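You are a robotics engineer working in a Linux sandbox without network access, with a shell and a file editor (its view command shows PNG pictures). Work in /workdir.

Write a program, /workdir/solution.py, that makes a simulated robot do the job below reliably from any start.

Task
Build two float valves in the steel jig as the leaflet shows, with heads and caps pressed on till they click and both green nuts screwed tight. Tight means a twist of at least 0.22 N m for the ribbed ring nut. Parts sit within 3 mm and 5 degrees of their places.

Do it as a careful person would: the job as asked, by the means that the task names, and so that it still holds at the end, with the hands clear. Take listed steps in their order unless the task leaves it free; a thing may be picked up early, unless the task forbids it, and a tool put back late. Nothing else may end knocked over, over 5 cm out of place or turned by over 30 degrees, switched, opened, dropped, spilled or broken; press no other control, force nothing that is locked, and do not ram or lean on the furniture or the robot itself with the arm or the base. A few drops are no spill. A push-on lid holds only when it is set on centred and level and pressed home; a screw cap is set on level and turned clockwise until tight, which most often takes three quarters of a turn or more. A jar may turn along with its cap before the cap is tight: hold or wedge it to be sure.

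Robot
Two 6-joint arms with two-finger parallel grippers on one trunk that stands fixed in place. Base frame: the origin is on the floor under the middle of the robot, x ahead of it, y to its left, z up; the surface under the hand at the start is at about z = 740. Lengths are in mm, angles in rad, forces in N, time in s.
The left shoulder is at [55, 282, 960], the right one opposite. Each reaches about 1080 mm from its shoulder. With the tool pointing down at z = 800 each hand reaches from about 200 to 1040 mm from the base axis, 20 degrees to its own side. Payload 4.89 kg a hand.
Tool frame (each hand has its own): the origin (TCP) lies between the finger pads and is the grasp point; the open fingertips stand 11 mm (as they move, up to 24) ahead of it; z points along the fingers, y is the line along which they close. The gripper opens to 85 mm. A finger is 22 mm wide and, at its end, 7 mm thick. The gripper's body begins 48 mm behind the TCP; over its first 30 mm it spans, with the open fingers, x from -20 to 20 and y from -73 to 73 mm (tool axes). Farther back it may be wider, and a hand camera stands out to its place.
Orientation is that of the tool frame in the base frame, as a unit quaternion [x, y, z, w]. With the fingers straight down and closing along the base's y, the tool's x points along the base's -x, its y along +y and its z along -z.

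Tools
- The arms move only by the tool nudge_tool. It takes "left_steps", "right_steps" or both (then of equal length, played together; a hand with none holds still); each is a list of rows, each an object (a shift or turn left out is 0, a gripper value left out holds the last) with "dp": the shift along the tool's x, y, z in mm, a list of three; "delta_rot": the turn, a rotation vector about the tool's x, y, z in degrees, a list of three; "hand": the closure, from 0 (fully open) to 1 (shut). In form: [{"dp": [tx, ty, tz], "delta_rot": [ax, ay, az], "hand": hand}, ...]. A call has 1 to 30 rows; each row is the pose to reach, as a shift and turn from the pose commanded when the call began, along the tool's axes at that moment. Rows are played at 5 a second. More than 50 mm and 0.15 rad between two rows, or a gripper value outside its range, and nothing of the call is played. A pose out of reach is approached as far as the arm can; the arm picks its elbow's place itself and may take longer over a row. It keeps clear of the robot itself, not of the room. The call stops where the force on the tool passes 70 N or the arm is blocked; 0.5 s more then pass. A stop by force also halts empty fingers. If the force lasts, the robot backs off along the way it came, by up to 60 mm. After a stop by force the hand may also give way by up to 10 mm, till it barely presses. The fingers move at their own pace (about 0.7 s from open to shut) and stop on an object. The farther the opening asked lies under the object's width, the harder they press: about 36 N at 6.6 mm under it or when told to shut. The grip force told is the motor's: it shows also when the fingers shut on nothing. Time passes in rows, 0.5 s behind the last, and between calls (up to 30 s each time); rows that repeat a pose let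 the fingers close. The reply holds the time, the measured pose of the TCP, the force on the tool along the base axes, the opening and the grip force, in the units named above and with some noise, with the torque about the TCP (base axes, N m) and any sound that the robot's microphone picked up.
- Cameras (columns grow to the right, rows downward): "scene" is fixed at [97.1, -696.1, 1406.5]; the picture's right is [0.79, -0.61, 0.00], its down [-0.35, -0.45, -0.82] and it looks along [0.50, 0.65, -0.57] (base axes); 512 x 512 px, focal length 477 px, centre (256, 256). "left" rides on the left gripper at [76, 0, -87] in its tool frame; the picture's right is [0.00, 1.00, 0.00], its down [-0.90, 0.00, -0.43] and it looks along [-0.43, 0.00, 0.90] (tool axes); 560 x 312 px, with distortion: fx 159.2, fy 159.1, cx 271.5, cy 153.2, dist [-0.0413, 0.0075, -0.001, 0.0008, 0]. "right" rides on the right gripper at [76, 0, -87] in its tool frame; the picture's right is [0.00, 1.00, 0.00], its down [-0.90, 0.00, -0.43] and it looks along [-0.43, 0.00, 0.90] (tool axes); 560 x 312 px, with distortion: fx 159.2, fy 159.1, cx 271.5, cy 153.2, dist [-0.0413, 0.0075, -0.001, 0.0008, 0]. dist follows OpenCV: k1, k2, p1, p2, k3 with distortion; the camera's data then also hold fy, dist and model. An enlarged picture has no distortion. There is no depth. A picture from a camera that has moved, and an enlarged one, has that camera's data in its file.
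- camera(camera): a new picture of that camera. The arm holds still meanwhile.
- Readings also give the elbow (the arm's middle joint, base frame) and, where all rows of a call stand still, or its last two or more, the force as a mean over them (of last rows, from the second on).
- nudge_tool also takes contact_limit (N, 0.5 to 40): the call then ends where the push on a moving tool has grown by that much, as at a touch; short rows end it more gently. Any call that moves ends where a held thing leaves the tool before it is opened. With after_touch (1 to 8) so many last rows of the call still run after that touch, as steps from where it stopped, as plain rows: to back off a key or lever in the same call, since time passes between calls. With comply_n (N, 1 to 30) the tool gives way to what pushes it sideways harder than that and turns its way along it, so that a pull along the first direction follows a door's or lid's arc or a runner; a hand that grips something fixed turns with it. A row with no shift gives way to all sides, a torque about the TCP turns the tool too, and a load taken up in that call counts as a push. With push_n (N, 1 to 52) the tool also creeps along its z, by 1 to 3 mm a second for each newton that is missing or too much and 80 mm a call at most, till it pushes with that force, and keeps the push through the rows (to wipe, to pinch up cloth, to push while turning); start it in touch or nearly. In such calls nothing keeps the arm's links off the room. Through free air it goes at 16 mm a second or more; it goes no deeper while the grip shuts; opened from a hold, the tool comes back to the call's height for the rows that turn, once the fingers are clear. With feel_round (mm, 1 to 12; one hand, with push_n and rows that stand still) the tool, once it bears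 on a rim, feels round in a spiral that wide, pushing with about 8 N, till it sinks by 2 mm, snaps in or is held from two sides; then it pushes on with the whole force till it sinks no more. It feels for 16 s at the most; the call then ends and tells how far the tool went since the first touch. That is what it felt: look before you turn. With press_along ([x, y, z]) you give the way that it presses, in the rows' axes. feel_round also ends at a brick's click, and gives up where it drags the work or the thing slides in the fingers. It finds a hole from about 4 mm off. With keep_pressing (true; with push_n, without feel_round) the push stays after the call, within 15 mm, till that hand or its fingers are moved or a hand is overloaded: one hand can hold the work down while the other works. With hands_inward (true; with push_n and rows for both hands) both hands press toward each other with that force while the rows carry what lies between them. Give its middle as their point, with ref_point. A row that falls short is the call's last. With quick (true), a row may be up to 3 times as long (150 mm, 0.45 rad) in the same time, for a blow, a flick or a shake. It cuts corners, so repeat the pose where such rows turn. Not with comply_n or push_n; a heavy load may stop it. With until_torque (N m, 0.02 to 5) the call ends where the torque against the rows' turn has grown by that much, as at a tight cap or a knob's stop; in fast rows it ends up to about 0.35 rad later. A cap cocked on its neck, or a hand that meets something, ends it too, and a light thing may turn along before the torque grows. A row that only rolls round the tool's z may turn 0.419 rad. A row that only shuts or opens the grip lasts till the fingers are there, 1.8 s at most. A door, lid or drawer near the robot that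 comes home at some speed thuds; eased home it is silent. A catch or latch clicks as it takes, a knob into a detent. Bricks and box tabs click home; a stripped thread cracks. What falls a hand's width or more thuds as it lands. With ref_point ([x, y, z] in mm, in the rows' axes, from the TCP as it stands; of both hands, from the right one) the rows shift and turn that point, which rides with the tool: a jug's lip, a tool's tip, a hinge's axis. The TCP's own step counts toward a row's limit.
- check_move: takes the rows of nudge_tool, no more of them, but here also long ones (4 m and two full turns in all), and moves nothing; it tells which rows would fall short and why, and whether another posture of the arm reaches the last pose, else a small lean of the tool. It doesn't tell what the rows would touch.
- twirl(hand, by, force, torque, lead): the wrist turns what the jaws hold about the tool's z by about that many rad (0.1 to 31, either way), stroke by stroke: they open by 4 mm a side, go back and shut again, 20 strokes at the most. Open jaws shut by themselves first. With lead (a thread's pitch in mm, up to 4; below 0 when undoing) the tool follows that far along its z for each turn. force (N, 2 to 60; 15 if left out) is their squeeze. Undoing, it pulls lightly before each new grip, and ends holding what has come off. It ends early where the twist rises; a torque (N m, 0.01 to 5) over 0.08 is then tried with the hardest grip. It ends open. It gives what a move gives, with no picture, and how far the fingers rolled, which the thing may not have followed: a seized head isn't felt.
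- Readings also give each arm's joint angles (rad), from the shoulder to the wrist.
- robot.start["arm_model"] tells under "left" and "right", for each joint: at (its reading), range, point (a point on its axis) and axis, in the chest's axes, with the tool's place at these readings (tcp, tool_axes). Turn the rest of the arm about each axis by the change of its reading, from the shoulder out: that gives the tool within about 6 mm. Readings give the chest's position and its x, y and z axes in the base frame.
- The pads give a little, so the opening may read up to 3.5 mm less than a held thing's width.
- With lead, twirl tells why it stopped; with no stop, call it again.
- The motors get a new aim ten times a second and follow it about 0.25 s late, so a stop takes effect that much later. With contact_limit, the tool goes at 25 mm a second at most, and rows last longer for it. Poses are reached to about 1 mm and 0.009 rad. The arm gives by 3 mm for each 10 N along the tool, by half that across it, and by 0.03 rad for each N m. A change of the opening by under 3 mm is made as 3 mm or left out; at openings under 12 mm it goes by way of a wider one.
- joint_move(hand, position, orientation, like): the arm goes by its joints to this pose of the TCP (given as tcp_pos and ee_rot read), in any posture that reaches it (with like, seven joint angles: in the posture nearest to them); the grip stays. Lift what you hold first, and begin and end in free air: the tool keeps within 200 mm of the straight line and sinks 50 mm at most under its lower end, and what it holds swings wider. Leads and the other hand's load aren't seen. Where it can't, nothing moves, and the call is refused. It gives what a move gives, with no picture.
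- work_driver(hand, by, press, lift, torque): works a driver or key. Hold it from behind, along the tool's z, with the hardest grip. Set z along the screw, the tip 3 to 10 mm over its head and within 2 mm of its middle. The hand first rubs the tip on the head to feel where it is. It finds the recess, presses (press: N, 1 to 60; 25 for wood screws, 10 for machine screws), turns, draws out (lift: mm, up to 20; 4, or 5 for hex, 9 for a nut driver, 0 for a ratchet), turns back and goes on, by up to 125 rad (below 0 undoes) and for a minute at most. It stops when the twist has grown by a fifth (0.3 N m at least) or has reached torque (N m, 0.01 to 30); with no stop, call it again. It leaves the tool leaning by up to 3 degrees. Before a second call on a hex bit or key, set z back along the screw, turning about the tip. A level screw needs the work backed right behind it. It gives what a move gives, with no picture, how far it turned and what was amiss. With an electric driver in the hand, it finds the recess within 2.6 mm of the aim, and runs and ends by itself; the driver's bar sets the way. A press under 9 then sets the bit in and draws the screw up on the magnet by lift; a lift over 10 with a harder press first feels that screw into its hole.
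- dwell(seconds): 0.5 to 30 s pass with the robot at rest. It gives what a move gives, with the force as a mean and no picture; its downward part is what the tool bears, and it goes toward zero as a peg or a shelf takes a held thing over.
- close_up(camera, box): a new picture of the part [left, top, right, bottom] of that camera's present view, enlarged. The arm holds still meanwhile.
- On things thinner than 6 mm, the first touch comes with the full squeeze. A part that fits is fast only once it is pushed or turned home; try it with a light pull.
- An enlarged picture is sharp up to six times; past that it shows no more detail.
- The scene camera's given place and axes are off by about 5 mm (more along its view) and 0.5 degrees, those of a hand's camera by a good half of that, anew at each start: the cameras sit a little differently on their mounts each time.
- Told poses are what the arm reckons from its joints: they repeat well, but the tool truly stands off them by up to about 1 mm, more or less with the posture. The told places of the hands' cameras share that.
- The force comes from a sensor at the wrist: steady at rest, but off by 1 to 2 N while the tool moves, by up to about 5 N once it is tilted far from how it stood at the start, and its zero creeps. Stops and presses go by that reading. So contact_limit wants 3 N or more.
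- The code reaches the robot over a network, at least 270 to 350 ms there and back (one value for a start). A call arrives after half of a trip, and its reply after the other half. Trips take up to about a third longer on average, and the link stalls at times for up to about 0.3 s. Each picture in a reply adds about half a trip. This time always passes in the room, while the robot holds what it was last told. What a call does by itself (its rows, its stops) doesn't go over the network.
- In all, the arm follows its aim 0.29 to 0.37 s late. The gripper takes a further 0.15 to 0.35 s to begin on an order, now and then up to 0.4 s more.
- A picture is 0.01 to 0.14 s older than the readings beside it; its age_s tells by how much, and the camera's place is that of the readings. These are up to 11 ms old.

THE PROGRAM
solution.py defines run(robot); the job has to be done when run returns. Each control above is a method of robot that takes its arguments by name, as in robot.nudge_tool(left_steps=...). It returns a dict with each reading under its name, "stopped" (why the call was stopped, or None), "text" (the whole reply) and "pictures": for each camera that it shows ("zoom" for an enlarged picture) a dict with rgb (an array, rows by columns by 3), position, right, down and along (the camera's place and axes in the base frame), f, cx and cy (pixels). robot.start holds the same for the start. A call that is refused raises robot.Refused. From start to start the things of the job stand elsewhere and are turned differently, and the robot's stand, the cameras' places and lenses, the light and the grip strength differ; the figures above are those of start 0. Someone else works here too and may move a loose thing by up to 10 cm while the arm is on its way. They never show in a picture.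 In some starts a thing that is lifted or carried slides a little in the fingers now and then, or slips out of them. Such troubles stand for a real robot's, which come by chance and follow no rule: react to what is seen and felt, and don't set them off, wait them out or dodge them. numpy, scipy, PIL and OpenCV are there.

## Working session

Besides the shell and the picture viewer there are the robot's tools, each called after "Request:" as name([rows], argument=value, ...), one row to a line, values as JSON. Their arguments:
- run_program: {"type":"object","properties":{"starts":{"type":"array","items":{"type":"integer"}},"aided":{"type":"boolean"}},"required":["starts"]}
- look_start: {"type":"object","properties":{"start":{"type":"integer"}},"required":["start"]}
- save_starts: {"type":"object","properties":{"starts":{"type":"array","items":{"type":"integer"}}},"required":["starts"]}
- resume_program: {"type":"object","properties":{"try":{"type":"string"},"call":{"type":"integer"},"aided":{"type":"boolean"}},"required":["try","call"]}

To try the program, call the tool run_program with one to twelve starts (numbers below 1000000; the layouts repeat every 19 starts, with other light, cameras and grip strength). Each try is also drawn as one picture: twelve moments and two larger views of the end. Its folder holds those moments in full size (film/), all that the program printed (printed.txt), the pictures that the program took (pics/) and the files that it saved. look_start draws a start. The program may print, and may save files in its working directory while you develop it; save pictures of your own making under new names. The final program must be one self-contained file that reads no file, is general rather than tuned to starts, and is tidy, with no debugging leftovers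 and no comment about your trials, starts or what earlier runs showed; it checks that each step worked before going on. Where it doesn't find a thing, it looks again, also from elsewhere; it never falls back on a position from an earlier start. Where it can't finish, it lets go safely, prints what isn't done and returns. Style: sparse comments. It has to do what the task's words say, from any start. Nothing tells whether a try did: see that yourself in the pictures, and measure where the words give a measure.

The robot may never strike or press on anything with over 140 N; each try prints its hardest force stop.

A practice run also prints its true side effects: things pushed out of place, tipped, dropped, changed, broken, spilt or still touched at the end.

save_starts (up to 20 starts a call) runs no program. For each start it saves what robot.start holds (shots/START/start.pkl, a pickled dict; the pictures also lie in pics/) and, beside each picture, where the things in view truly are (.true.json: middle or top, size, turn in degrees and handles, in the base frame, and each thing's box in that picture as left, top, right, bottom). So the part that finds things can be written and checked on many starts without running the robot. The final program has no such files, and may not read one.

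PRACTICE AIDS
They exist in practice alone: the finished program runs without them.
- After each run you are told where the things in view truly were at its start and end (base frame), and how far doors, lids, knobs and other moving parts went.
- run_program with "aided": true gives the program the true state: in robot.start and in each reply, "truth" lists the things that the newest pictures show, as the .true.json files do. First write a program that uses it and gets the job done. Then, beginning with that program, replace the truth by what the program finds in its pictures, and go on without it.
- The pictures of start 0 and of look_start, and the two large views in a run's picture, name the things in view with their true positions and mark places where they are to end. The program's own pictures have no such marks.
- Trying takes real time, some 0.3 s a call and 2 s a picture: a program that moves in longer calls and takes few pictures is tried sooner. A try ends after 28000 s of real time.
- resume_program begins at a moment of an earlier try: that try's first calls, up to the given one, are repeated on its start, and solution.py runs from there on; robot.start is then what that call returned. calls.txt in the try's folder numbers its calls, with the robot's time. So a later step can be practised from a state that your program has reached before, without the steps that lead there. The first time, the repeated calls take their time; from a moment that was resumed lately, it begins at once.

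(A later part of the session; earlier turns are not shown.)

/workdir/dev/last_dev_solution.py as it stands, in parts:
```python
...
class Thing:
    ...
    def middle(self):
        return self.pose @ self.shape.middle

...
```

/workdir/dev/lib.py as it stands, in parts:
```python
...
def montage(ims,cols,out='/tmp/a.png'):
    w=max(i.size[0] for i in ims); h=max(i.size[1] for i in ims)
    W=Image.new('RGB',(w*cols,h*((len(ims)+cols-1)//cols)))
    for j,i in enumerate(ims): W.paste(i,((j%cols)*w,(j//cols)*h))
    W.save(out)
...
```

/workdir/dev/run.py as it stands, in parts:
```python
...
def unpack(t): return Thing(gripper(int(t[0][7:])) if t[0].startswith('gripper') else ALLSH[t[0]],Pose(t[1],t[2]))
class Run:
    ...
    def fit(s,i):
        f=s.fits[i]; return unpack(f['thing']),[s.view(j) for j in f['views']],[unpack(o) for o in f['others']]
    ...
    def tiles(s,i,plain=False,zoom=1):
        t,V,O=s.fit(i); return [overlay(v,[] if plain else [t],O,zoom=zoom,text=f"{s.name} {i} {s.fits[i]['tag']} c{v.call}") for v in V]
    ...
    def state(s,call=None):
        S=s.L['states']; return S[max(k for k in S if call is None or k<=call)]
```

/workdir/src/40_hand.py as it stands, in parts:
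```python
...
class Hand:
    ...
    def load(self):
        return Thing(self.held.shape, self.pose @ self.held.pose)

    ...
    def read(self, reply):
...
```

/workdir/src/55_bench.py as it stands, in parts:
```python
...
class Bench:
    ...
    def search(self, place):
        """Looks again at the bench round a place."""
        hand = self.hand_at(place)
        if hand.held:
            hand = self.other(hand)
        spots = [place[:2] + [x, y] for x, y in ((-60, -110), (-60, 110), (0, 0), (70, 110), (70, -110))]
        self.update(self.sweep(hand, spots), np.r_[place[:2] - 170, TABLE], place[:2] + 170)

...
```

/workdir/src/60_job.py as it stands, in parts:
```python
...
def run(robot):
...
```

```bash
cd /workdir; python - <<'EOF'
exec(open('/workdir/dev/run.py').read())
A=Run('046_start64'); B=Run('046_start69')
montage(A.tiles(75)[:3]+A.tiles(75,plain=True)[:3]+B.tiles(79)[:3]+B.tiles(79,plain=True)[:3],3)
for R in (A,B):
    S=R.state()
    print([(t[0],t[1].round(1)) for t in S['fixed']])
    print([(t[0],unpack(t).middle.round(1),round(unpack(t).tilt)) for t in S['loose']])
print(A.fit(75)[0].pose.p,A.fit(75)[0].pose.axis,B.fit(79)[0].pose.p,B.fit(79)[0].pose.axis)
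EOF
cat src/15_shapes.py
```

```text
[('leaflet', array([ 799. , -112.1,  745. ])), ('plate', array([550.8, -90.3, 750. ])), ('holder1', array([ 556.9, -450.6,  746.2])), ('holder0', array([ 734.8, -274.4,  745.4])), ('holder2', array([ 562. , -264.9,  746.2])), ('holder1', array([545.6,  91.7, 745.8])), ('holder0', array([718.5, 272.7, 745.2])), ('holder2', array([545.5, 277.6, 746.6]))]
[('nut', array([616.5, 312.6, 754.1]), 14), ('cap', array([572.5, 148.8, 755.6]), 2), ('insert', array([545.4, 215.5, 760.1]), 1), ('nut', array([ 646.9, -274.8,  755. ]), 2), ('cap', array([ 584.5, -396.3,  755. ]), 1), ('diaphragm', array([ 560.8, -240.9,  755. ]), 16), ('insert', array([ 560.1, -326.3,  760. ]), 1)]
[('leaflet', array([805.5, -66.2, 745. ])), ('plate', array([550.2, -39.2, 750. ])), ('holder1', array([ 545.2, -406.9,  746.3])), ('holder0', array([ 718.4, -226. ,  746. ])), ('holder2', array([ 545.2, -220.9,  747.1])), ('holder1', array([545.5, 142.9, 746.1])), ('holder0', array([718.6, 323.8, 745.4])), ('holder2', array([545.5, 328.6, 746.7]))]
[('cap', array([561.4, 216.6, 755.4]), 1), ('nut', array([ 630.7, -228.9,  755.8]), 4), ('insert', array([545.4, 266.2, 759.7]), 1), ('cap', array([ 542.1, -381.6,  755.3]), 1), ('nut', array([497.7, 165.6, 753.7]), 12), ('diaphragm', array([ 543.4, -185.8,  751.1]), 22), ('insert', array([ 544.9, -282.6,  760.1]), 0)]
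[ 561.04 -242.85  748.05] [0.01 0.28 0.96] [ 543.12 -188.37  745.19] [0.01 0.38 0.92]


def circle(count):
    around = (np.arange(count) + 0.5) * 2 * np.pi / count
    return np.c_[np.cos(around), np.sin(around), np.zeros(count)]


def line(a, b, step):
    count = max(1, int(norm(np.subtract(b, a)) / step + 0.5))
    return a + np.outer((np.arange(count) + 0.5) / count, np.subtract(b, a))


def edge_rows(points, tangents, outward, play):
    """Rows of: place, direction, the way out of the body (zero on a crease), likely error."""
    rows = np.zeros((len(points), 10))
    rows[:, :3], rows[:, 3:6], rows[:, 6:9], rows[:, 9] = points, tangents, outward, play
    return rows


class Turned:
    """A body of revolution, from the corners (radius, height, chamfer) of its section."""
    CELL = 0.2

    def __init__(self, name, colour, corners, lines=(), vague=(0, 0)):
        self.name, self.colour, self.lines, self.vague = name, colour, lines, vague
        plain, section = np.array([corner[:2] for corner in corners], float), []
        for i, corner in enumerate(corners):
            ways = (plain[i - 1], plain[(i + 1) % len(plain)]) if corner[2:] else (plain[i],)
            section += [plain[i] + unit(way - plain[i]) * sum(corner[2:]) for way in ways]
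        self.section = np.array(section)
        self.sides = np.roll(self.section, -1, 0) - self.section
        self.radius, self.height = self.section.max(0)
        self.middle = Z * self.height / 2
        self.size = np.hypot(self.radius, self.height / 2)

    @cached_property
    def field(self):
        r, z = np.meshgrid(np.arange(0, self.radius + 12, self.CELL), np.arange(-12, self.height + 12, self.CELL))
        at, gap, inside = np.dstack([r, z]), np.inf, False
        for a, side in zip(self.section, self.sides):
            if a[0] or side[0]:
                along = np.clip(dot(at - a, side) / dot(side, side), 0, 1)
                gap = np.minimum(gap, norm(at - a - along[..., None] * side, axis=-1))
                if side[1]:
                    crosses = (z > a[1]) != (z > a[1] + side[1])
                    inside ^= crosses & (r < a[0] + side[0] * (z - a[1]) / side[1])
        return np.where(inside, -gap, gap).astype(np.float32)

    def distance(self, points):
        column = np.hypot(points[..., 0], points[..., 1]) / self.CELL
        row = (points[..., 2] + 12) / self.CELL
        i, j = np.clip(row, 0, len(self.field) - 1), np.minimum(column, self.field.shape[1] - 1)
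        beyond = np.hypot(row - i, column - j) * self.CELL
        return self.field[(i + 0.5).astype(int), (j + 0.5).astype(int)] + beyond

    @cached_property
    def cloud(self):
        rings = [point for a, side in zip(self.section, self.sides) for point in [a, *line(a, a + side, 3)]]
        return np.vstack([circle(int(2 * r) + 1) * r + Z * z for r, z in rings])

    def edges(self, eye):
        normals = unit(self.sides[:, ::-1] * [1, -1])
        lengths = norm(self.sides, axis=1)
        rows = []
        for i, (r, z) in enumerate(self.section):
            if r > 0 and not self.vague[0] < z < self.vague[1]:
                out = circle(int(np.clip(3 * r, 16, 64)))
                points = out * r + Z * z
                before, after = (out * n[0] + Z * n[1] for n in (normals[i - 1], normals[i]))
                a, b = dot(before, unit(eye - points)), dot(after, unit(eye - points))
                convex = dot(self.sides[i - 1], normals[i]) > 0
                rim = (a * b < 0) & convex
                play = 0.45 if min(lengths[i - 1], lengths[i]) < 2.5 else 0.25
                found = edge_rows(points, np.cross(Z, out), (before + after) * rim[:, None], np.where(rim, 0.12, play))
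                rows.append(found[rim | (np.minimum(a, b) > 0.22)])
            n = normals[i]
            cosine = (n[0] * r + n[1] * (z - eye[2])) / (n[0] * np.hypot(*eye[:2]) + 1e-9)
            if lengths[i] > 2.5 and n[0] > 0.1 and abs(cosine) < 1:
                steps = line(self.section[i], self.section[i] + self.sides[i], 2.5)
                for sign in (1, -1):
                    out = turn(Z, heading(eye) + sign * np.degrees(np.arccos(cosine))) @ X
                    rows.append(edge_rows(steps[:, :1] * out + steps[:, 1:] * Z, n[0] * Z - n[1] * out,
                                          n[0] * out + n[1] * Z, 0.12))
        rows += [edge_rows(line(a, b, 2), unit(b - a), 0, 0.15) for a, b in self.lines]
        return np.vstack(rows)


class Head(Turned):
    """The valve's head: a turned body with a bent spout on its x side."""
    BORE = 5.5
    PATH = np.array([[20, 0, 29], [25.5, 0, 28.6], [28.3, 0, 26.3], [29, 0, 23], [29, 0, 5.8]])

    def __init__(self, *section, **details):
        super().__init__(*section, **details)
        self.size += 8

    def distance(self, points):
        gap = np.inf
        for a, b in zip(self.PATH, self.PATH[1:]):
            along = np.clip(dot(points - a, b - a) / dot(b - a, b - a), 0, 1)
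            gap = np.minimum(gap, norm(points - a - along[..., None] * (b - a), axis=-1))
        spout = np.maximum(gap - self.BORE, self.PATH[-1, 2] - points[..., 2])
        return np.minimum(super().distance(points), spout)

    @cached_property
    def cloud(self):
        rings = [centre + circle(12) @ swing(Z, unit(b - a)).T * self.BORE
                 for a, b in zip(self.PATH, self.PATH[1:]) for centre in [*line(a, b, 3), b]]
        return np.vstack([super().cloud, *rings])

    def edges(self, eye):
        rows = [super().edges(eye)]
        for a, b in zip(self.PATH, self.PATH[1:]):
            centres = line(a, b, 1.5)
            across = unit(np.cross(b - a, eye - centres))
            rows += [edge_rows(centres + out * self.BORE, unit(b - a), out, 0.15) for out in (across, -across)]
        out = circle(20)
        end = self.PATH[-1] + out * self.BORE
        rim = dot(out, eye - end) * dot(-Z, eye - end) < 0
        return np.vstack(rows + [edge_rows(end, np.cross(Z, out), out - Z, 0.15)[rim]])


class Blocks:
    """A body made of boxes, each given by two corners."""

    def __init__(self, boxes):
        boxes = np.sort(np.array(boxes, float), axis=1)
        self.centres, self.halves = boxes.mean(1), (boxes[:, 1] - boxes[:, 0]) / 2
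        low, high = boxes[:, 0].min(0), boxes[:, 1].max(0)
        self.middle, self.size = (low + high) / 2, norm(high - low) / 2

    def distance(self, points):
        gap = np.inf
        for centre, half in zip(self.centres, self.halves):
            x, y, z = (np.abs(points[..., k] - centre[k]) - half[k] for k in range(3))
            outside = np.sqrt(np.maximum(x, 0) ** 2 + np.maximum(y, 0) ** 2 + np.maximum(z, 0) ** 2)
            gap = np.minimum(gap, outside + np.minimum(np.maximum(np.maximum(x, y), z), 0))
        return gap

    @cached_property
    def cloud(self):
        points = []
        for centre, half in zip(self.centres, self.halves):
            grid = np.stack(np.meshgrid(*(np.linspace(-1, 1, int(h / 3) + 2) for h in half)), -1).reshape(-1, 3)
            points.append(centre + half * grid[np.abs(grid).max(1) == 1])
        return np.vstack(points)


class Sheet(Blocks):
    """A board that stretches along x from the middle of its lower edge."""

    def __init__(self, colour, length, width, thickness):
        super().__init__([[(0, -width / 2, -thickness), (length, width / 2, 0)]])
        self.colour = colour
        self.corners = np.array([[0, -0.5, 0], [0, 0.5, 0], [1, 0.5, 0], [1, -0.5, 0]]) * [length, width, 0]

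    def edges(self, eye):
        return np.vstack([edge_rows(line(a, b, 5), unit(b - a), np.cross(Z, unit(b - a)), 0.3)
                          for a, b in zip(self.corners, np.roll(self.corners, -1, 0))])


class Group:
    """Shapes that are fixed to each other, each at its pose."""

    def __init__(self, colour, *members):
        self.colour, self.members = colour, members
        self.cloud = np.vstack([pose @ shape.cloud for shape, pose in members])
        self.middle = (self.cloud.min(0) + self.cloud.max(0)) / 2
        self.size = norm(self.cloud - self.middle, axis=1).max()

    def distance(self, points):
        return np.min([shape.distance(pose.inv() @ points) for shape, pose in self.members], axis=0)

    def edges(self, eye):
        rows = []
        for shape, pose in self.members:
            own = shape.edges(pose.inv() @ eye)
            rows.append(edge_rows(pose @ own[:, :3], own[:, 3:6] @ pose.R.T, own[:, 6:9] @ pose.R.T, own[:, 9]))
        return np.vstack(rows)


@lru_cache(maxsize=None)
def gripper(opening, whole=True):
    """The fingers at an opening in whole mm; with `whole`, also the palm, camera and wrist."""
    h, t = opening / 2, tip_ahead(opening)
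    finger = [[(-11, h, t - 37.5), (11, h + 7, t)], [(-8, h + 7, t - 45), (8, h + 14.5, t - 6)],
              [(-14, h + 7, t - 56), (14, h + 24, t - 36)], [(-14, h + 7, t - 70), (14, h + 33, t - 45)]]
    body = []
    if whole:
        finger += [[(-19.5, h + 1, t - 62), (19.5, h + 16, t - 40)], [(-14, h + 7, -58), (14, 51 + h / 2, -34)]]
        body = [[(-20, -45, -100), (20, 45, -48)], [(-20, -73, -88), (20, 73, -56)], [(-38, -38, -175), (38, 38, -88)],
                [(-58, -17, -122), (101, 17, -80)]]
    return Blocks(finger + [np.array(box) * [1, -1, 1] for box in finger] + body)


def polygon(radius, z, count):
    corners = circle(count) @ turn(Z, 180 / count).T * radius + Z * z
    return list(zip(corners, np.roll(corners, 1, 0)))


TUBE = Turned("tube", "pale", [(8, 0), (10.4, 0, 1), (10.4, 36), (16.2, 36), (16.2, 46), (20, 46), (20, 49, 0.6),
                               (11, 49), (11, 170, 1), (8, 170)], vague=(30, 45))
COLLAR = Turned("collar", "red", [(11.75, 0, 1), (16.9, 0, 1), (16.9, 24, 1), (11.75, 24, 1)])
GUARD = Turned("guard", "pale", [(11.75, 0, 1), (28.5, 0, 1.8), (28.5, 36), (26.3, 36), (26.3, 3.5), (11.75, 3.5)])
FLOAT = Turned("float", "blue", [(12.25, 0), (24.3, 0, 2), (24.3, 50, 2), (12.25, 50)])
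FILTER = Turned("filter", "yellow", [(0, 0), (6.6, 0, 2), (6.6, 32), (9.1, 32), (9.1, 33.5), (6.2, 33.5), (6.2, 43.7, 1.2),
                                     (0, 43.7)])
HEAD = Head("head", "pale", [(11.3, 0, 1.2), (14.9, 0), (14.9, 15.4), (21, 19.4), (21, 37.7), (20, 37.7), (20, 52, 0.8),
                              (16.7, 52, 0.8), (16.7, 43), (0, 43), (0, 31), (11.3, 31)], vague=(38, 44))
DIAPHRAGM = Turned("diaphragm", "black", [(0, 0), (15.9, 0), (15.9, 4), (6, 4), (6, 13.7), (0, 13.7)], polygon(1.85, 14, 8))
INSERT = Turned("insert", "orange", [(7, 0, 1), (16, 0, 1), (16, 5), (18.5, 5), (18.5, 8), (11, 8), (11, 27, 0.8),
                                     (0, 27), (0, 12), (7, 12)])
NUT = Turned("nut", "green", [(20.5, 0), (24.7, 0), (24.7, 16, 0.8), (12, 16), (12, 13), (20.5, 13)])
CAP = Turned("cap", "blue", [(11.2, 0, 1), (14.45, 0), (14.45, 17, 2.1), (0, 17), (0, 13), (11.2, 13)])
SOCKET = Turned("socket", "pale", [(0, 0), (27, 0), (27, 52), (0, 52)], polygon(20.25, 52.01, 6), vague=(-1, 1))
SOCKETS = Group("pale", (SOCKET, Pose([0, 60, -52])), (SOCKET, Pose([0, -60, -52])))
PLATE = Sheet("pale", 120, 230, 10)
TRUNK = Blocks([[(-300, -280, 0), (160, 280, 900)]])
LEAFLET = Sheet("pale", 297, 420, 4)
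HOLDERS = [Turned("holder", "beige", [(bore, 0), (r, 0), (r, h), (bore, h)])
           for bore, r, h in ((11.2, 17, 38), (7, 11, 34), (0, 12, 6), (0, 10, 10), (0, 6.5, 6))]
PARTS = TUBE, COLLAR, GUARD, FLOAT, FILTER, HEAD, DIAPHRAGM, INSERT, NUT, CAP
```

View /tmp/a.png

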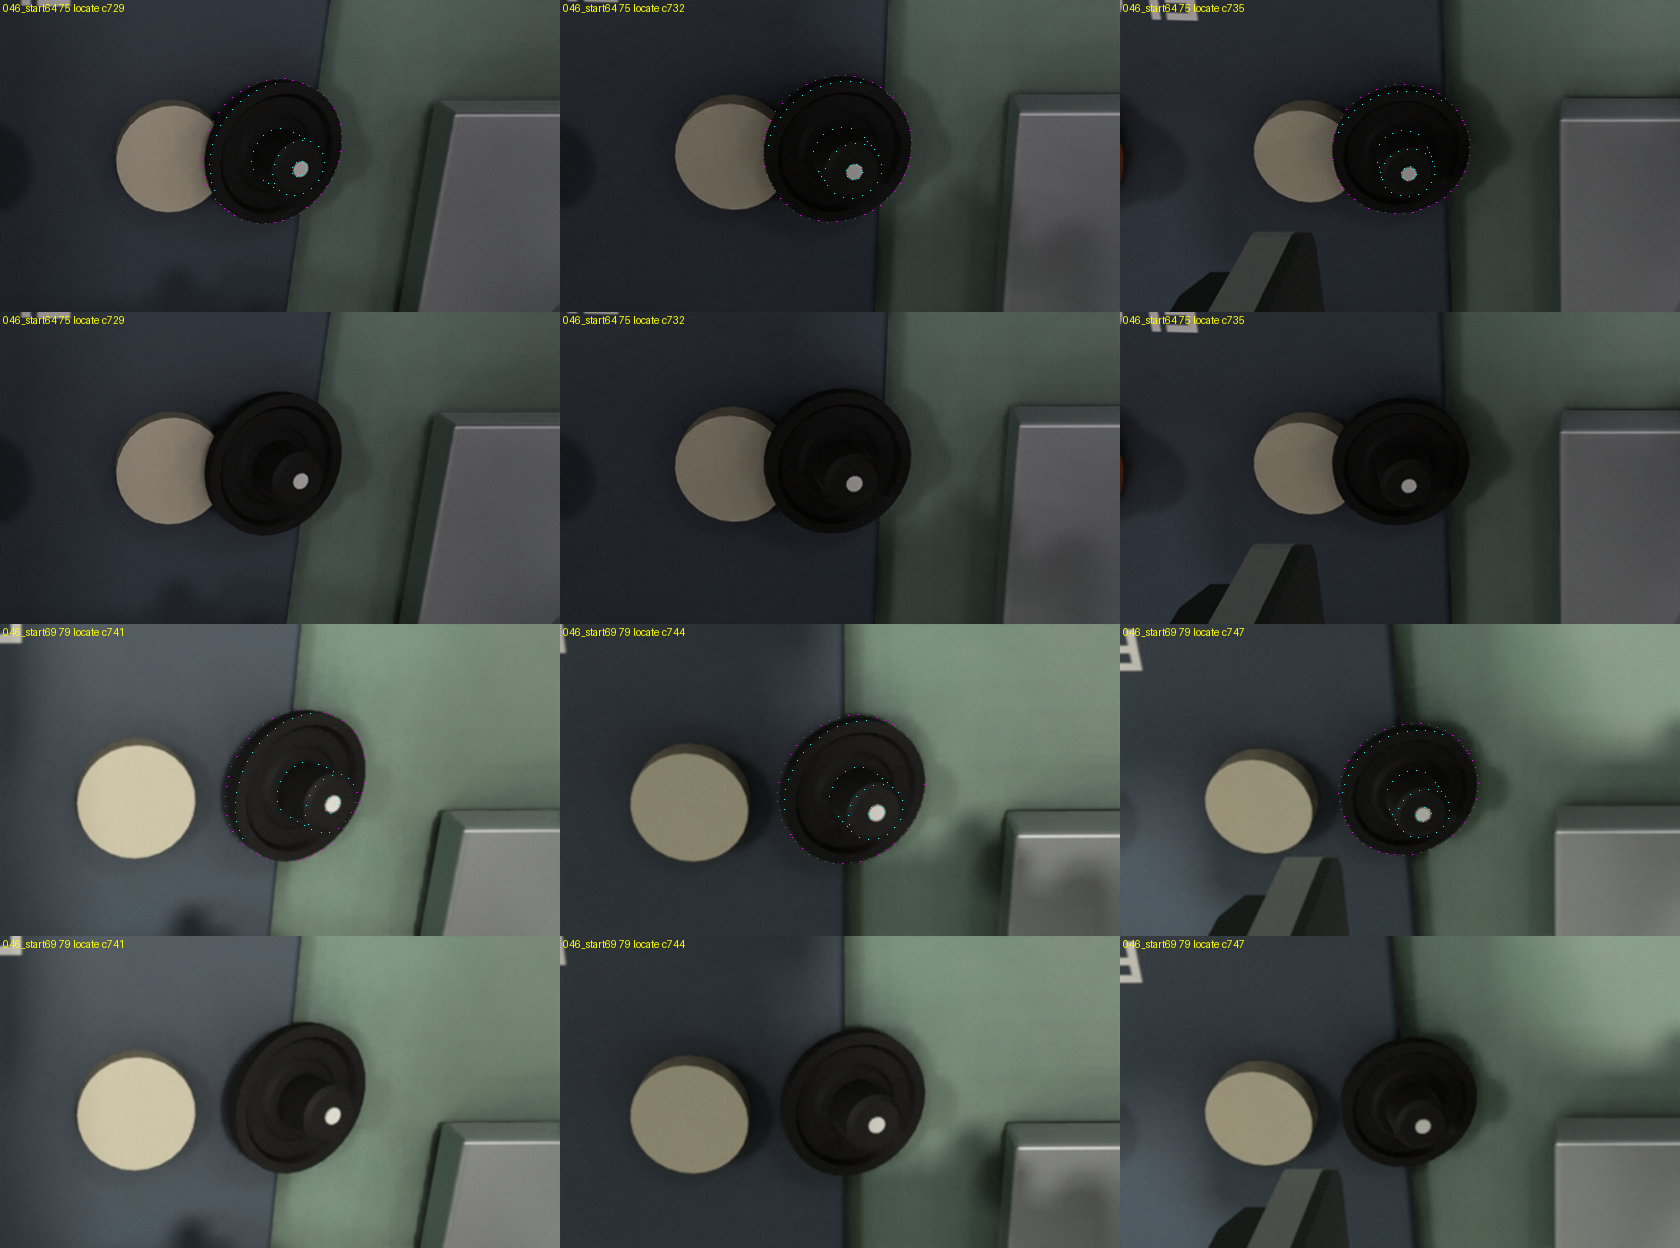

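```bash
cd /workdir; python - <<'EOF'
import pickle, numpy as np
np.set_printoptions(precision=3,suppress=True,linewidth=200)
s=pickle.load(open('shots/0/start.pkl','rb'))
for k in ('left','right'):
    print(k, np.array(s['arm_model'][k]['range']).T, s['arm_model'][k]['at'])
EOF
grep -n "grip left\|way left\|grip right" runs/046_start60/log.txt | sed 's/array//g; s/  */ /g' | cut -c1-150 | sed -n 1,400p | grep "grip" ; tail -5 runs/046_start60/calls.txt | cut -c1-600; grep CHECK runs/046_start60/log.txt | sed 's/.*short by/short by/' | cut -c1-40 | sort | uniq -c;  grep CHECK runs/046_start59/log.txt | sed 's/.*short by/short by/' | cut -c1-40 | sort | uniq -c
```

```text
left [[-2.967 -1.658  0.     0.035 -1.152 -2.967 -3.054]
 [ 2.967  1.955  0.     2.862  4.765  2.967  3.054]] [0.03805, 0.19373, 0.0, 1.61617, 1.81026, 1.5708, 0.03944]
right [[-2.967 -1.658  0.     0.035 -1.152 -2.967 -3.054]
 [ 2.967  1.955  0.     2.862  4.765  2.967  3.054]] [0.12182, 0.07837, 0.0, 1.78704, 1.8675, 1.57149, 0.122]
35:[117 172s] grip left tube top 28 35 [719. 324.4 912.7] -2.26 0.0
57:[157 228s] grip right tube side 9 35 [ 820.9 -216.5 832. ] -1.98 32.21
67:[175 254s] grip left tube top 28 35 [ 471.6 -33.3 1051.5] -1.54 0.75
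100:[226 327s] grip left collar top 16 46.8 [630.7 241.6 777.3] -0.35 0.0
122:[269 388s] grip right collar top 16 46.8 [ 630.5 -308.8 777.7] 31.98 1.27
143:[308 443s] grip right guard top 18 70 [ 751.3 -303.8 783.4] 2.08 0.0
165:[350 502s] grip left guard top 18 70 [718.7 239.3 783.5] -9.76 0.0
187:[394 565s] grip right float top 16 61.6 [ 718.4 -398.8 800.8] 0.74 0.0
209:[436 624s] grip left float top 16 61.6 [739.6 155.6 801.2] 0.24 0.0
231:[477 682s] grip right filter top 9 25.4 [ 531.3 -430.2 805.7] 54.63 0.0
271:[532 757s] grip left filter top 9 25.4 [543.3 115.6 807.9] 78.96 0.0
323:[592 838s] grip right head top 13 53 [ 630.4 -385.9 806.6] 0.07 0.0
900 1017.4 s check_move
901 1017.9 s check_move
902 1018.4 s check_move
903 1018.8 s check_move
904 1019.2 s check_move
     60 short by 1.0 mm and 0.227 rad; another p
     24 short by 1.0 mm and 0.314 rad; another p
    120 short by 2.0 mm and 0.227 rad; another p
     66 short by 2.0 mm and 0.314 rad; another p
      2 short by 10.0 mm and 2.845 rad; another 
     12 short by 11.0 mm and 2.845 rad; another 
      2 short by 15.0 mm and 3.107 rad; another 
     14 short by 16.0 mm and 3.107 rad; another 
```

```bash
cd /workdir; awk -F'[][ ]' '$2>=440 && $2<=760' runs/046_start61/log.txt | grep  "off centre\|TROUBLE\|set on\|let go\|grip\|in hand\|inspect filter [lr]" | sed 's/array//g; s/  */ /g' | cut -c1-150
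```

```text
[442 601s] set on float right bottom [660.3 -99.5 833.5] seat 833.5 drop -1.0 [-0.9 0.1 2.3]
[443 603s] let go right [660.6 -99.4 888.1] 13.0 [-0.6 0.2 -0.1]
[461 622s] grip left filter top 9 25.4 [728.8 133.2 805.8] -1.45 0.0
[478 642s] in hand [-0.1 0. 58.8] [-0.4 0.5 59.8] 0.86
[482 650s] set on filter left bottom [660. 21.2 895.2] seat 895 drop -2.0 [-0.9 0. 5.4]
[484 652s] off centre [ 47.3 -39.4] 0.54 0.66
[487 655s] off centre [-39.7 -22.1] 0.54 0.66
[490 659s] off centre [74.9 62.8] 0.6 0.69
[493 663s] off centre [-23.9 -25.5] 0.53 0.68
[494 666s] let go left [659.7 21.3 955. ] 12.8 [-0.6 0.2 0.9]
[501 672s] inspect filter left [-0.3 -0.5 0. ] 0.8 free [ 0. -0.2 0.2] 1.04 0.82
[501 672s] off centre [-61.2 -40.9] 0.55 0.8
[501 672s] TROUBLE the filter doesn't sit right on the left valve
[510 680s] grip left filter top 9 25.4 [659.2 21.1 954.6] -0.53 0.79
[526 698s] in hand [-0. 0. 60.] [-0.2 0.3 60.4] 0.34
[530 706s] set on filter left bottom [660.1 21.4 894.7] seat 895 drop -2.0 [-0.4 -0.2 4.2]
[532 708s] off centre [ 63. -45.7] 0.58 0.65
[535 711s] off centre [-29.2 -28.6] 0.56 0.64
[538 715s] off centre [37.3 61. ] 0.56 0.62
[541 719s] off centre [-27.7 -28.1] 0.58 0.66
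[542 722s] let go left [659.6 21.1 955.4] 13.6 [-0.3 -0.8 0.3]
[549 728s] inspect filter left [-0.6 -0.4 0.2] 0.73 free [-0.1 -0. 0.8] 0.47 0.82
[549 728s] off centre [-61.7 -45.7] 0.56 0.75
[549 728s] TROUBLE the filter doesn't sit right on the left valve
[558 737s] grip left filter top 9 25.4 [659. 21. 955.] 5.91 0.66
[571 751s] in hand [-0.8 -0. 59.2] [-0.7 0.5 59.6] 0.69
[576 760s] set on filter left bottom [660.4 20.9 895.1] seat 895 drop -2.0 [-0.6 -0.3 5.4]
[578 762s] off centre [ 50. -30.2] 0.6 0.64
[581 766s] off centre [-48.6 -32.6] 0.58 0.64
[584 769s] off centre [-31.5 49.2] 0.58 0.63
[587 773s] off centre [ 51.5 -70.5] 0.58 0.63
[590 777s] off centre [-42.9 39.4] 0.57 0.64
[593 781s] off centre [51.1 20.2] 0.6 0.65
[596 785s] off centre [-34. 23.4] 0.56 0.66
[597 787s] let go left [658.5 21.9 954.8] 12.8 [-0.6 -0.8 0.6]
[604 794s] inspect filter left [-0.5 0.2 0.1] 0.81 free [ 0.1 -0.2 0.4] 1.12 0.81
[604 794s] off centre [-85.1 15.3] 0.55 0.81
[604 794s] TROUBLE the filter doesn't sit right on the left valve
[613 802s] grip left filter top 9 25.4 [658.9 21.5 954.9] 0.72 0.65
[630 822s] in hand [ 0.1 0. 59.7] [ 0. 0.3 60.7] 0.35
[638 836s] set on filter left bottom [659.7 20.9 894.6] seat 895 drop -2.0 [-1. -0.1 4.1]
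[640 838s] off centre [ 5. -68.] 0.58 0.61
[643 842s] off centre [-20.3 24.6] 0.58 0.62
[644 844s] let go left [659.4 21.8 955.3] 13.6 [-0.5 -0.7 0.6]
[651 851s] inspect filter left [-0.8 0.1 0.1] 0.75 free [-0. -0.2 0.6] 0.86 0.8
[651 851s] off centre [-78. 16.6] 0.58 0.75
[651 851s] TROUBLE the filter doesn't sit right on the left valve
[660 859s] grip left filter top 9 25.4 [659.1 21.4 954.7] -1.21 0.29
[673 873s] in hand [-0.5 0. 60. ] [-0.7 -0.3 60.5] 0.48
[678 882s] set on filter left bottom [660.6 20.7 894.7] seat 895 drop -2.0 [-1.1 -0.7 4.5]
[680 884s] off centre [112.8 4.2] 0.59 0.62
[683 888s] off centre [-21.5 68.3] 0.57 0.61
[686 892s] off centre [-44.1 31.2] 0.58 0.62
[689 895s] off centre [ 66.5 -19. ] 0.6 0.64
[692 899s] off centre [-4.9 1. ] 0.56 0.64
[693 902s] let go left [659.3 21.5 955.4] 12.5 [-0.3 -0.5 0.7]
[700 908s] inspect filter left [-0.5 -0.3 0.1] 0.77 free [ 0.1 -0.1 0.4] 1.0 0.8
[700 908s] off centre [-76.9 -7.8] 0.58 0.79
[700 908s] TROUBLE the filter doesn't sit right on the left valve
[709 916s] grip left filter top 9 25.4 [659.1 21.4 954.8] 10.13 0.5
[726 936s] in hand [-0. -0. 59.4] [-0.4 -0.1 60. ] 0.34
[731 946s] set on filter left bottom [660.8 21.1 894.8] seat 895 drop -2.0 [-1. -0.3 5.7]
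[733 947s] off centre [107.5 5.8] 0.59 0.63
[736 951s] off centre [36.8 17.1] 0.59 0.61
[739 955s] off centre [-33.2 25. ] 0.57 0.61
[742 959s] off centre [-19.6 42.9] 0.59 0.59
[745 963s] off centre [ -3.1 -70.4] 0.58 0.6
[748 966s] off centre [37.7 9.5] 0.57 0.58
[749 969s] let go left [660.1 21.2 955.1] 12.5 [-0.9 -0.9 0.8]
[756 975s] inspect filter left [-0.1 -0.2 0.1] 0.76 free [-0. 0. 0.6] 0.56 0.8
[756 975s] off centre [ 8.4 -9.8] 0.53 0.77
```

```bash
cd /workdir; python - <<'EOF'
import glob,re,numpy as np
np.set_printoptions(precision=2,suppress=True,linewidth=200)
for f in sorted(glob.glob('runs/046_*/log.txt')):
    L=open(f).read().splitlines(); last=None; out=[]; rel=False; n=0
    for l in L:
        if 'set on filter' in l: n=0; rel=False; who=l.split()[5]
        if 'let go' in l: rel=True; side=l.split()[4]
        m=re.search(r'off centre \[(.*?)\]',l)
        if m:
            v=np.array(m.group(1).split(),float)/100
            if rel: out.append(f"{side[0]}{who[0]} n{n} {last}->{v} d{v-last}")
            else: last=v; n+=1
    print(f[9:16],'rock',sum('rock' in l for l in L))
    for o in out: print('    ',o)
EOF
grep "true up" runs/046_*/log.txt | sed 's/runs.046_start//; s/log.txt://; s/  */ /g' | awk '{printf "%s %s %s %s %s | ", $1,$5,$6,$8,""; if (NR%6==0) print ""}'
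```

```text
start58 rock 0
     ll n3 [-0.09 -0.32]->[-0.08 -0.53] d[ 0.01 -0.21]
     lr n6 [ 0.29 -0.21]->[-0.69 -0.51] d[-0.98 -0.3 ]
     lr n1 [0.22 0.07]->[ 0.23 -0.21] d[ 0.02 -0.29]
start59 rock 0
     ll n2 [ 0.31 -0.02]->[0.29 0.03] d[-0.02  0.05]
     lr n9 [0.39 0.26]->[0.44 0.14] d[ 0.05 -0.13]
start60 rock 0
     rr n4 [-0.02  0.41]->[-0.06  0.47] d[-0.04  0.07]
     ll n7 [-0.45 -0.08]->[-0.48 -0.07] d[-0.03  0.01]
start61 rock 0
     ll n4 [-0.24 -0.26]->[-0.61 -0.41] d[-0.37 -0.15]
     ll n4 [-0.28 -0.28]->[-0.62 -0.46] d[-0.34 -0.18]
     ll n7 [-0.34  0.23]->[-0.85  0.15] d[-0.51 -0.08]
     ll n2 [-0.2   0.25]->[-0.78  0.17] d[-0.58 -0.08]
     ll n5 [-0.05  0.01]->[-0.77 -0.08] d[-0.72 -0.09]
     ll n6 [0.38 0.1 ]->[ 0.08 -0.1 ] d[-0.29 -0.19]
     lr n1 [0.16 0.11]->[ 0.36 -0.16] d[ 0.21 -0.27]
start62 rock 0
     ll n7 [ 0.04 -0.05]->[ 0.24 -0.22] d[ 0.2  -0.17]
     rr n3 [ 0.2  -0.17]->[-0.   -0.17] d[-0.21 -0.  ]
start64 rock 0
     rr n1 [-0.22  0.04]->[-0.25  0.21] d[-0.03  0.17]
     rl n2 [-0.24 -0.23]->[-0.41 -0.06] d[-0.17  0.17]
start65 rock 0
     rr n4 [0.23 0.22]->[0.42 0.22] d[ 0.19 -0.  ]
     rl n10 [-0.13 -0.23]->[ 0.03 -0.02] d[0.15 0.21]
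start69 rock 0
     ll n3 [-0.03 -0.2 ]->[ 0.18 -0.29] d[ 0.22 -0.1 ]
     lr n3 [ 0.17 -0.11]->[ 0.3  -0.06] d[0.13 0.05]
start72 rock 0
     rr n3 [0.01 0.08]->[ 0.02 -0.39] d[ 0.01 -0.46]
     ll n7 [ 0.11 -0.  ]->[0.18 0.1 ] d[0.07 0.1 ]
start73 rock 0
     ll n5 [-0.19  0.  ]->[ 0.56 -0.38] d[ 0.75 -0.39]
     lr n10 [ 0.74 -0.14]->[ 0.86 -0.41] d[ 0.12 -0.27]
     lr n2 [ 0.04 -0.02]->[-0.87 -0.56] d[-0.92 -0.54]
     lr n4 [ 0.15 -0.02]->[-0.14 -0.36] d[-0.3  -0.34]
start74 rock 0
     rr n6 [0.04 0.23]->[-0.06  0.4 ] d[-0.09  0.16]
     ll n2 [-0.1  -0.13]->[-0.08 -0.07] d[0.02 0.06]
start75 rock 0
     ll n2 [-0.12  0.12]->[-0.46 -0.21] d[-0.34 -0.33]
     rr n8 [0.4  0.15]->[-0.93  0.1 ] d[-1.34 -0.06]
     rr n4 [-0.24  0.07]->[-0.13  0.43] d[0.11 0.36]
58/[785 left 0.04 1.04  | 58/[793 right 5.5 0.75  | 58/[808 right 0.69 0.79  | 58/[1186 left -6.65 1.15  | 58/[1203 left -0.44 1.1  | 58/[1211 right 9.1 2.03  | 
58/[1227 right 0.54 1.89  | 58/[1244 right 0.53 0.44  | 59/[816 left -135.51 0.21  | 59/[833 left 0.23 0.58  | 59/[841 right 0.04 0.31  | 59/[1250 left -2.22 2.01  | 
59/[1263 left -0.31 1.85  | 59/[1279 left -0.15 0.36  | 59/[1287 right 7.52 1.63  | 59/[1300 right 0.09 1.58  | 59/[1314 right 0.22 0.83  | 61/[939 left -0.14 0.59  | 
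61/[947 right 0.03 0.28  | 61/[1323 left 0.36 0.79  | 61/[1331 right 0.4 0.4  | 62/[747 left -1.16 1.4  | 62/[764 left -0.66 0.26  | 62/[772 right -0.01 0.43  | 
62/[1142 left -1.39 1.56  | 62/[1156 left -1.56 0.32  | 62/[1164 right -8.36 0.59  | 62/[1181 right -0.65 0.69  | 64/[675 left -0.03 0.55  | 64/[683 right -0.03 0.37  | 
65/[694 left -0.21 0.84  | 65/[702 right -0.36 0.4  | 65/[1077 left -7.4 1.27  | 65/[1090 left -0.06 1.16  | 65/[1098 right 3.93 1.32  | 65/[1115 right -0.06 1.6  | 
65/[1132 right 0.16 0.8  | 69/[670 left 0.09 0.37  | 69/[678 right 0.05 1.22  | 69/[695 right 0.3 0.37  | 72/[688 left -0.96 0.89  | 72/[696 right 0.11 0.38  | 
72/[1064 left -2.01 1.33  | 72/[1081 left 0.56 1.21  | 72/[1089 right 0.89 1.65  | 72/[1103 right 1.01 0.44  | 73/[829 left 4.27 1.26  | 73/[846 left 0.09 1.46  | 
73/[860 left 0.36 0.12  | 73/[868 right 0.1 0.71  | 73/[1257 left 3.6 0.59  | 73/[1271 left -0.34 0.98  | 73/[1279 right 2.21 0.83  | 73/[1296 right -0.03 0.96  | 
74/[738 left 1.94 1.38  | 74/[755 left 0.49 1.5  | 74/[772 left 0.86 0.13  | 74/[780 right -0.04 0.82  | 74/[1147 left 1.45 1.65  | 74/[1161 left 1.38 0.32  | 
74/[1169 right 0.99 1.22  | 74/[1184 right 0.74 0.38  | 75/[727 left -0.04 0.66  | 75/[735 right -0.45 1.01  | 75/[1111 left -3.45 0.63  | 75/[1125 left 0.17 0.85  | 
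75/[1133 right -2.77 0.35  | 75/[1147 right -0.34 0.54  | 
```

```bash
cd /workdir; for r in 75:520:620 58:590:690 61:478:552; do IFS=: read n a b <<< "$r"; echo == $n; awk -F'[][ ]' -v a=$a -v b=$b '$2>=a && $2<=b' runs/046_start$n/log.txt | grep  "off centre\|TROUBLE\|set on\|let go\|reply\| at \[" | sed 's/array//g; s/  */ /g; s/ stopped in.*//' | cut -c1-150 | awk '/reply/{r=$0;next} /off centre/{print r " => " $0; r=""; next} /at \[/{next} {print}' ; done | cut -c1-200
```

```text
== 75
[537 781s] set on filter right bottom [ 661. -149.8 896. ] seat 895 drop -1.0 [-1.4 -0.2 4.6]
[538 783s] reply right [ 659.3 -149.8 954.3] F [-1.1 -0.4 1.3] open 12.3 => [539 783s] off centre [61.7 11.3] 0.54 0.43
[541 787s] reply right [ 659.1 -149.4 954.2] F [-1.2 -0.3 0.2] open 12.3 => [542 787s] off centre [50.6 40.7] 0.57 0.43
[544 791s] reply right [ 658.8 -149.9 954.3] F [-1.2 -0.4 0.7] open 12.3 => [545 791s] off centre [-72.4 1.6] 0.55 0.67
[547 795s] reply right [ 659. -149.9 954. ] F [-0.9 -0.6 0.8] open 12.3 => [548 795s] off centre [49.4 5.4] 0.58 0.43
[550 799s] reply right [ 658.9 -150.5 954.2] F [-1.4 -0.6 0.9] open 12.3 => [551 799s] off centre [-60.6 -26.8] 0.57 0.66
[553 804s] reply right [ 658.8 -149.8 954.3] F [-1.3 -0.3 1.1] open 12.3 => [554 804s] off centre [-67.9 16.2] 0.58 0.67
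[556 808s] reply right [ 659.4 -149.9 954.3] F [-1.2 -0.9 0.6] open 12.3 => [557 808s] off centre [ 88. -15.] 0.56 0.42
[559 812s] reply right [ 658.6 -149.8 954.2] F [-1.1 -0.9 0.8] open 12.3 => [560 812s] off centre [40.3 15.3] 0.58 0.42
[561 814s] let go right [ 658.6 -149.8 954.1] 13.6 [-1. -0.8 -0.1]
 => [568 822s] off centre [-93.3 9.6] 0.55 0.82
[568 822s] TROUBLE the filter doesn't sit right on the right valve
[598 861s] set on filter right bottom [ 661.9 -150.2 896.3] seat 895 drop 0.0 [-2. -0.4 4.6]
[599 862s] reply right [ 661.3 -149.9 954. ] F [-1.6 -0.6 1.2] open 12.3 => [600 862s] off centre [ 70.9 -14.5] 0.55 0.62
[602 867s] reply right [ 660. -149.8 954. ] F [-1.9 -0.5 0.9] open 12.3 => [603 867s] off centre [-58.2 -18.2] 0.59 0.63
[605 871s] reply right [ 660.4 -149.6 954.3] F [-1.4 -0.4 0.8] open 12.3 => [606 871s] off centre [-52.7 -19.3] 0.57 0.58
[608 875s] reply right [ 660.7 -149.5 954.1] F [-1.4 -0.7 0.6] open 12.3 => [609 875s] off centre [-24.3 6.7] 0.57 0.61
[610 877s] let go right [ 660.7 -149.5 954.1] 13.6 [-1.3 -0.8 0.1]
 => [617 884s] off centre [-13. 42.7] 0.57 0.78
== 58
[616 842s] set on filter right bottom [ 659.4 -149.5 895.8] seat 895 drop -2.0 [0.2 0.5 3.3]
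[617 844s] reply left [ 658.2 -149.6 955.6] F [0.3 0.5 1. ] open 11.9 => [618 844s] off centre [ 65.5 -21.6] 0.53 0.43
[620 848s] reply left [ 657.5 -148.9 955.5] F [0.2 0.2 1. ] open 11.9 => [621 848s] off centre [11.6 49.1] 0.56 0.44
[623 852s] reply left [ 658.1 -149.7 955.5] F [ 0.5 -0.4 0.6] open 11.9 => [624 852s] off centre [-57.3 -46.2] 0.55 0.61
[626 856s] reply left [ 658. -149.9 955.4] F [0.3 0. 0.3] open 11.9 => [627 856s] off centre [-58.3 -64.5] 0.55 0.62
[629 860s] reply left [ 658.8 -148.7 955.4] F [0.2 0.4 0.5] open 11.9 => [630 860s] off centre [102.4 56.9] 0.57 0.42
[632 864s] reply left [ 658. -149.3 955.6] F [0.3 0. 0.6] open 11.9 => [633 864s] off centre [ 29.1 -20.8] 0.55 0.42
[634 866s] let go left [ 658. -149.4 955.7] 13.5 [ 0.4 0.3 -0.2]
 => [641 873s] off centre [-68.5 -50.6] 0.61 0.78
[641 873s] TROUBLE the filter doesn't sit right on the right valve
[668 905s] set on filter right bottom [ 659.5 -148.7 894.9] seat 895 drop -2.0 [-0.3 0.5 3.6]
[669 906s] reply left [ 659. -149.1 955.9] F [0. 0.3 1.8] open 11.9 => [670 906s] off centre [21.9 7.2] 0.55 0.6
[671 909s] let go left [ 659. -149.1 955.9] 13.5 [0.4 0.1 0.2]
 => [678 915s] off centre [ 23.4 -21.5] 0.56 0.74
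== 61
[482 650s] set on filter left bottom [660. 21.2 895.2] seat 895 drop -2.0 [-0.9 0. 5.4]
[483 652s] reply left [660.5 21.3 955.1] F [-0.4 -0.4 1.7] open 12.3 => [484 652s] off centre [ 47.3 -39.4] 0.54 0.66
[486 655s] reply left [659.4 21.4 955.2] F [-0.7 -0.2 1.3] open 12.3 => [487 655s] off centre [-39.7 -22.1] 0.54 0.66
[489 659s] reply left [660.9 22.1 955. ] F [-0.7 -0.5 1. ] open 12.3 => [490 659s] off centre [74.9 62.8] 0.6 0.69
[492 663s] reply left [659.7 21.3 955. ] F [-0.5 0.2 1.4] open 12.3 => [493 663s] off centre [-23.9 -25.5] 0.53 0.68
[494 666s] let go left [659.7 21.3 955. ] 12.8 [-0.6 0.2 0.9]
 => [501 672s] off centre [-61.2 -40.9] 0.55 0.8
[501 672s] TROUBLE the filter doesn't sit right on the left valve
[530 706s] set on filter left bottom [660.1 21.4 894.7] seat 895 drop -2.0 [-0.4 -0.2 4.2]
[531 708s] reply left [660.3 21.3 955.2] F [ 0. -0.3 1.9] open 12.3 => [532 708s] off centre [ 63. -45.7] 0.58 0.65
[534 711s] reply left [659.6 21.2 955.5] F [-0.9 -0.3 1.6] open 12.3 => [535 711s] off centre [-29.2 -28.6] 0.56 0.64
[537 715s] reply left [660.2 22.2 955.3] F [-0.6 -0.6 0.9] open 12.3 => [538 715s] off centre [37.3 61. ] 0.56 0.62
[540 719s] reply left [659.6 21.1 955.4] F [-0.8 -0.4 1. ] open 12.3 => [541 719s] off centre [-27.7 -28.1] 0.58 0.66
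[542 722s] let go left [659.6 21.1 955.4] 13.6 [-0.3 -0.8 0.3]
 => [549 728s] off centre [-61.7 -45.7] 0.56 0.75
[549 728s] TROUBLE the filter doesn't sit right on the left valve
```

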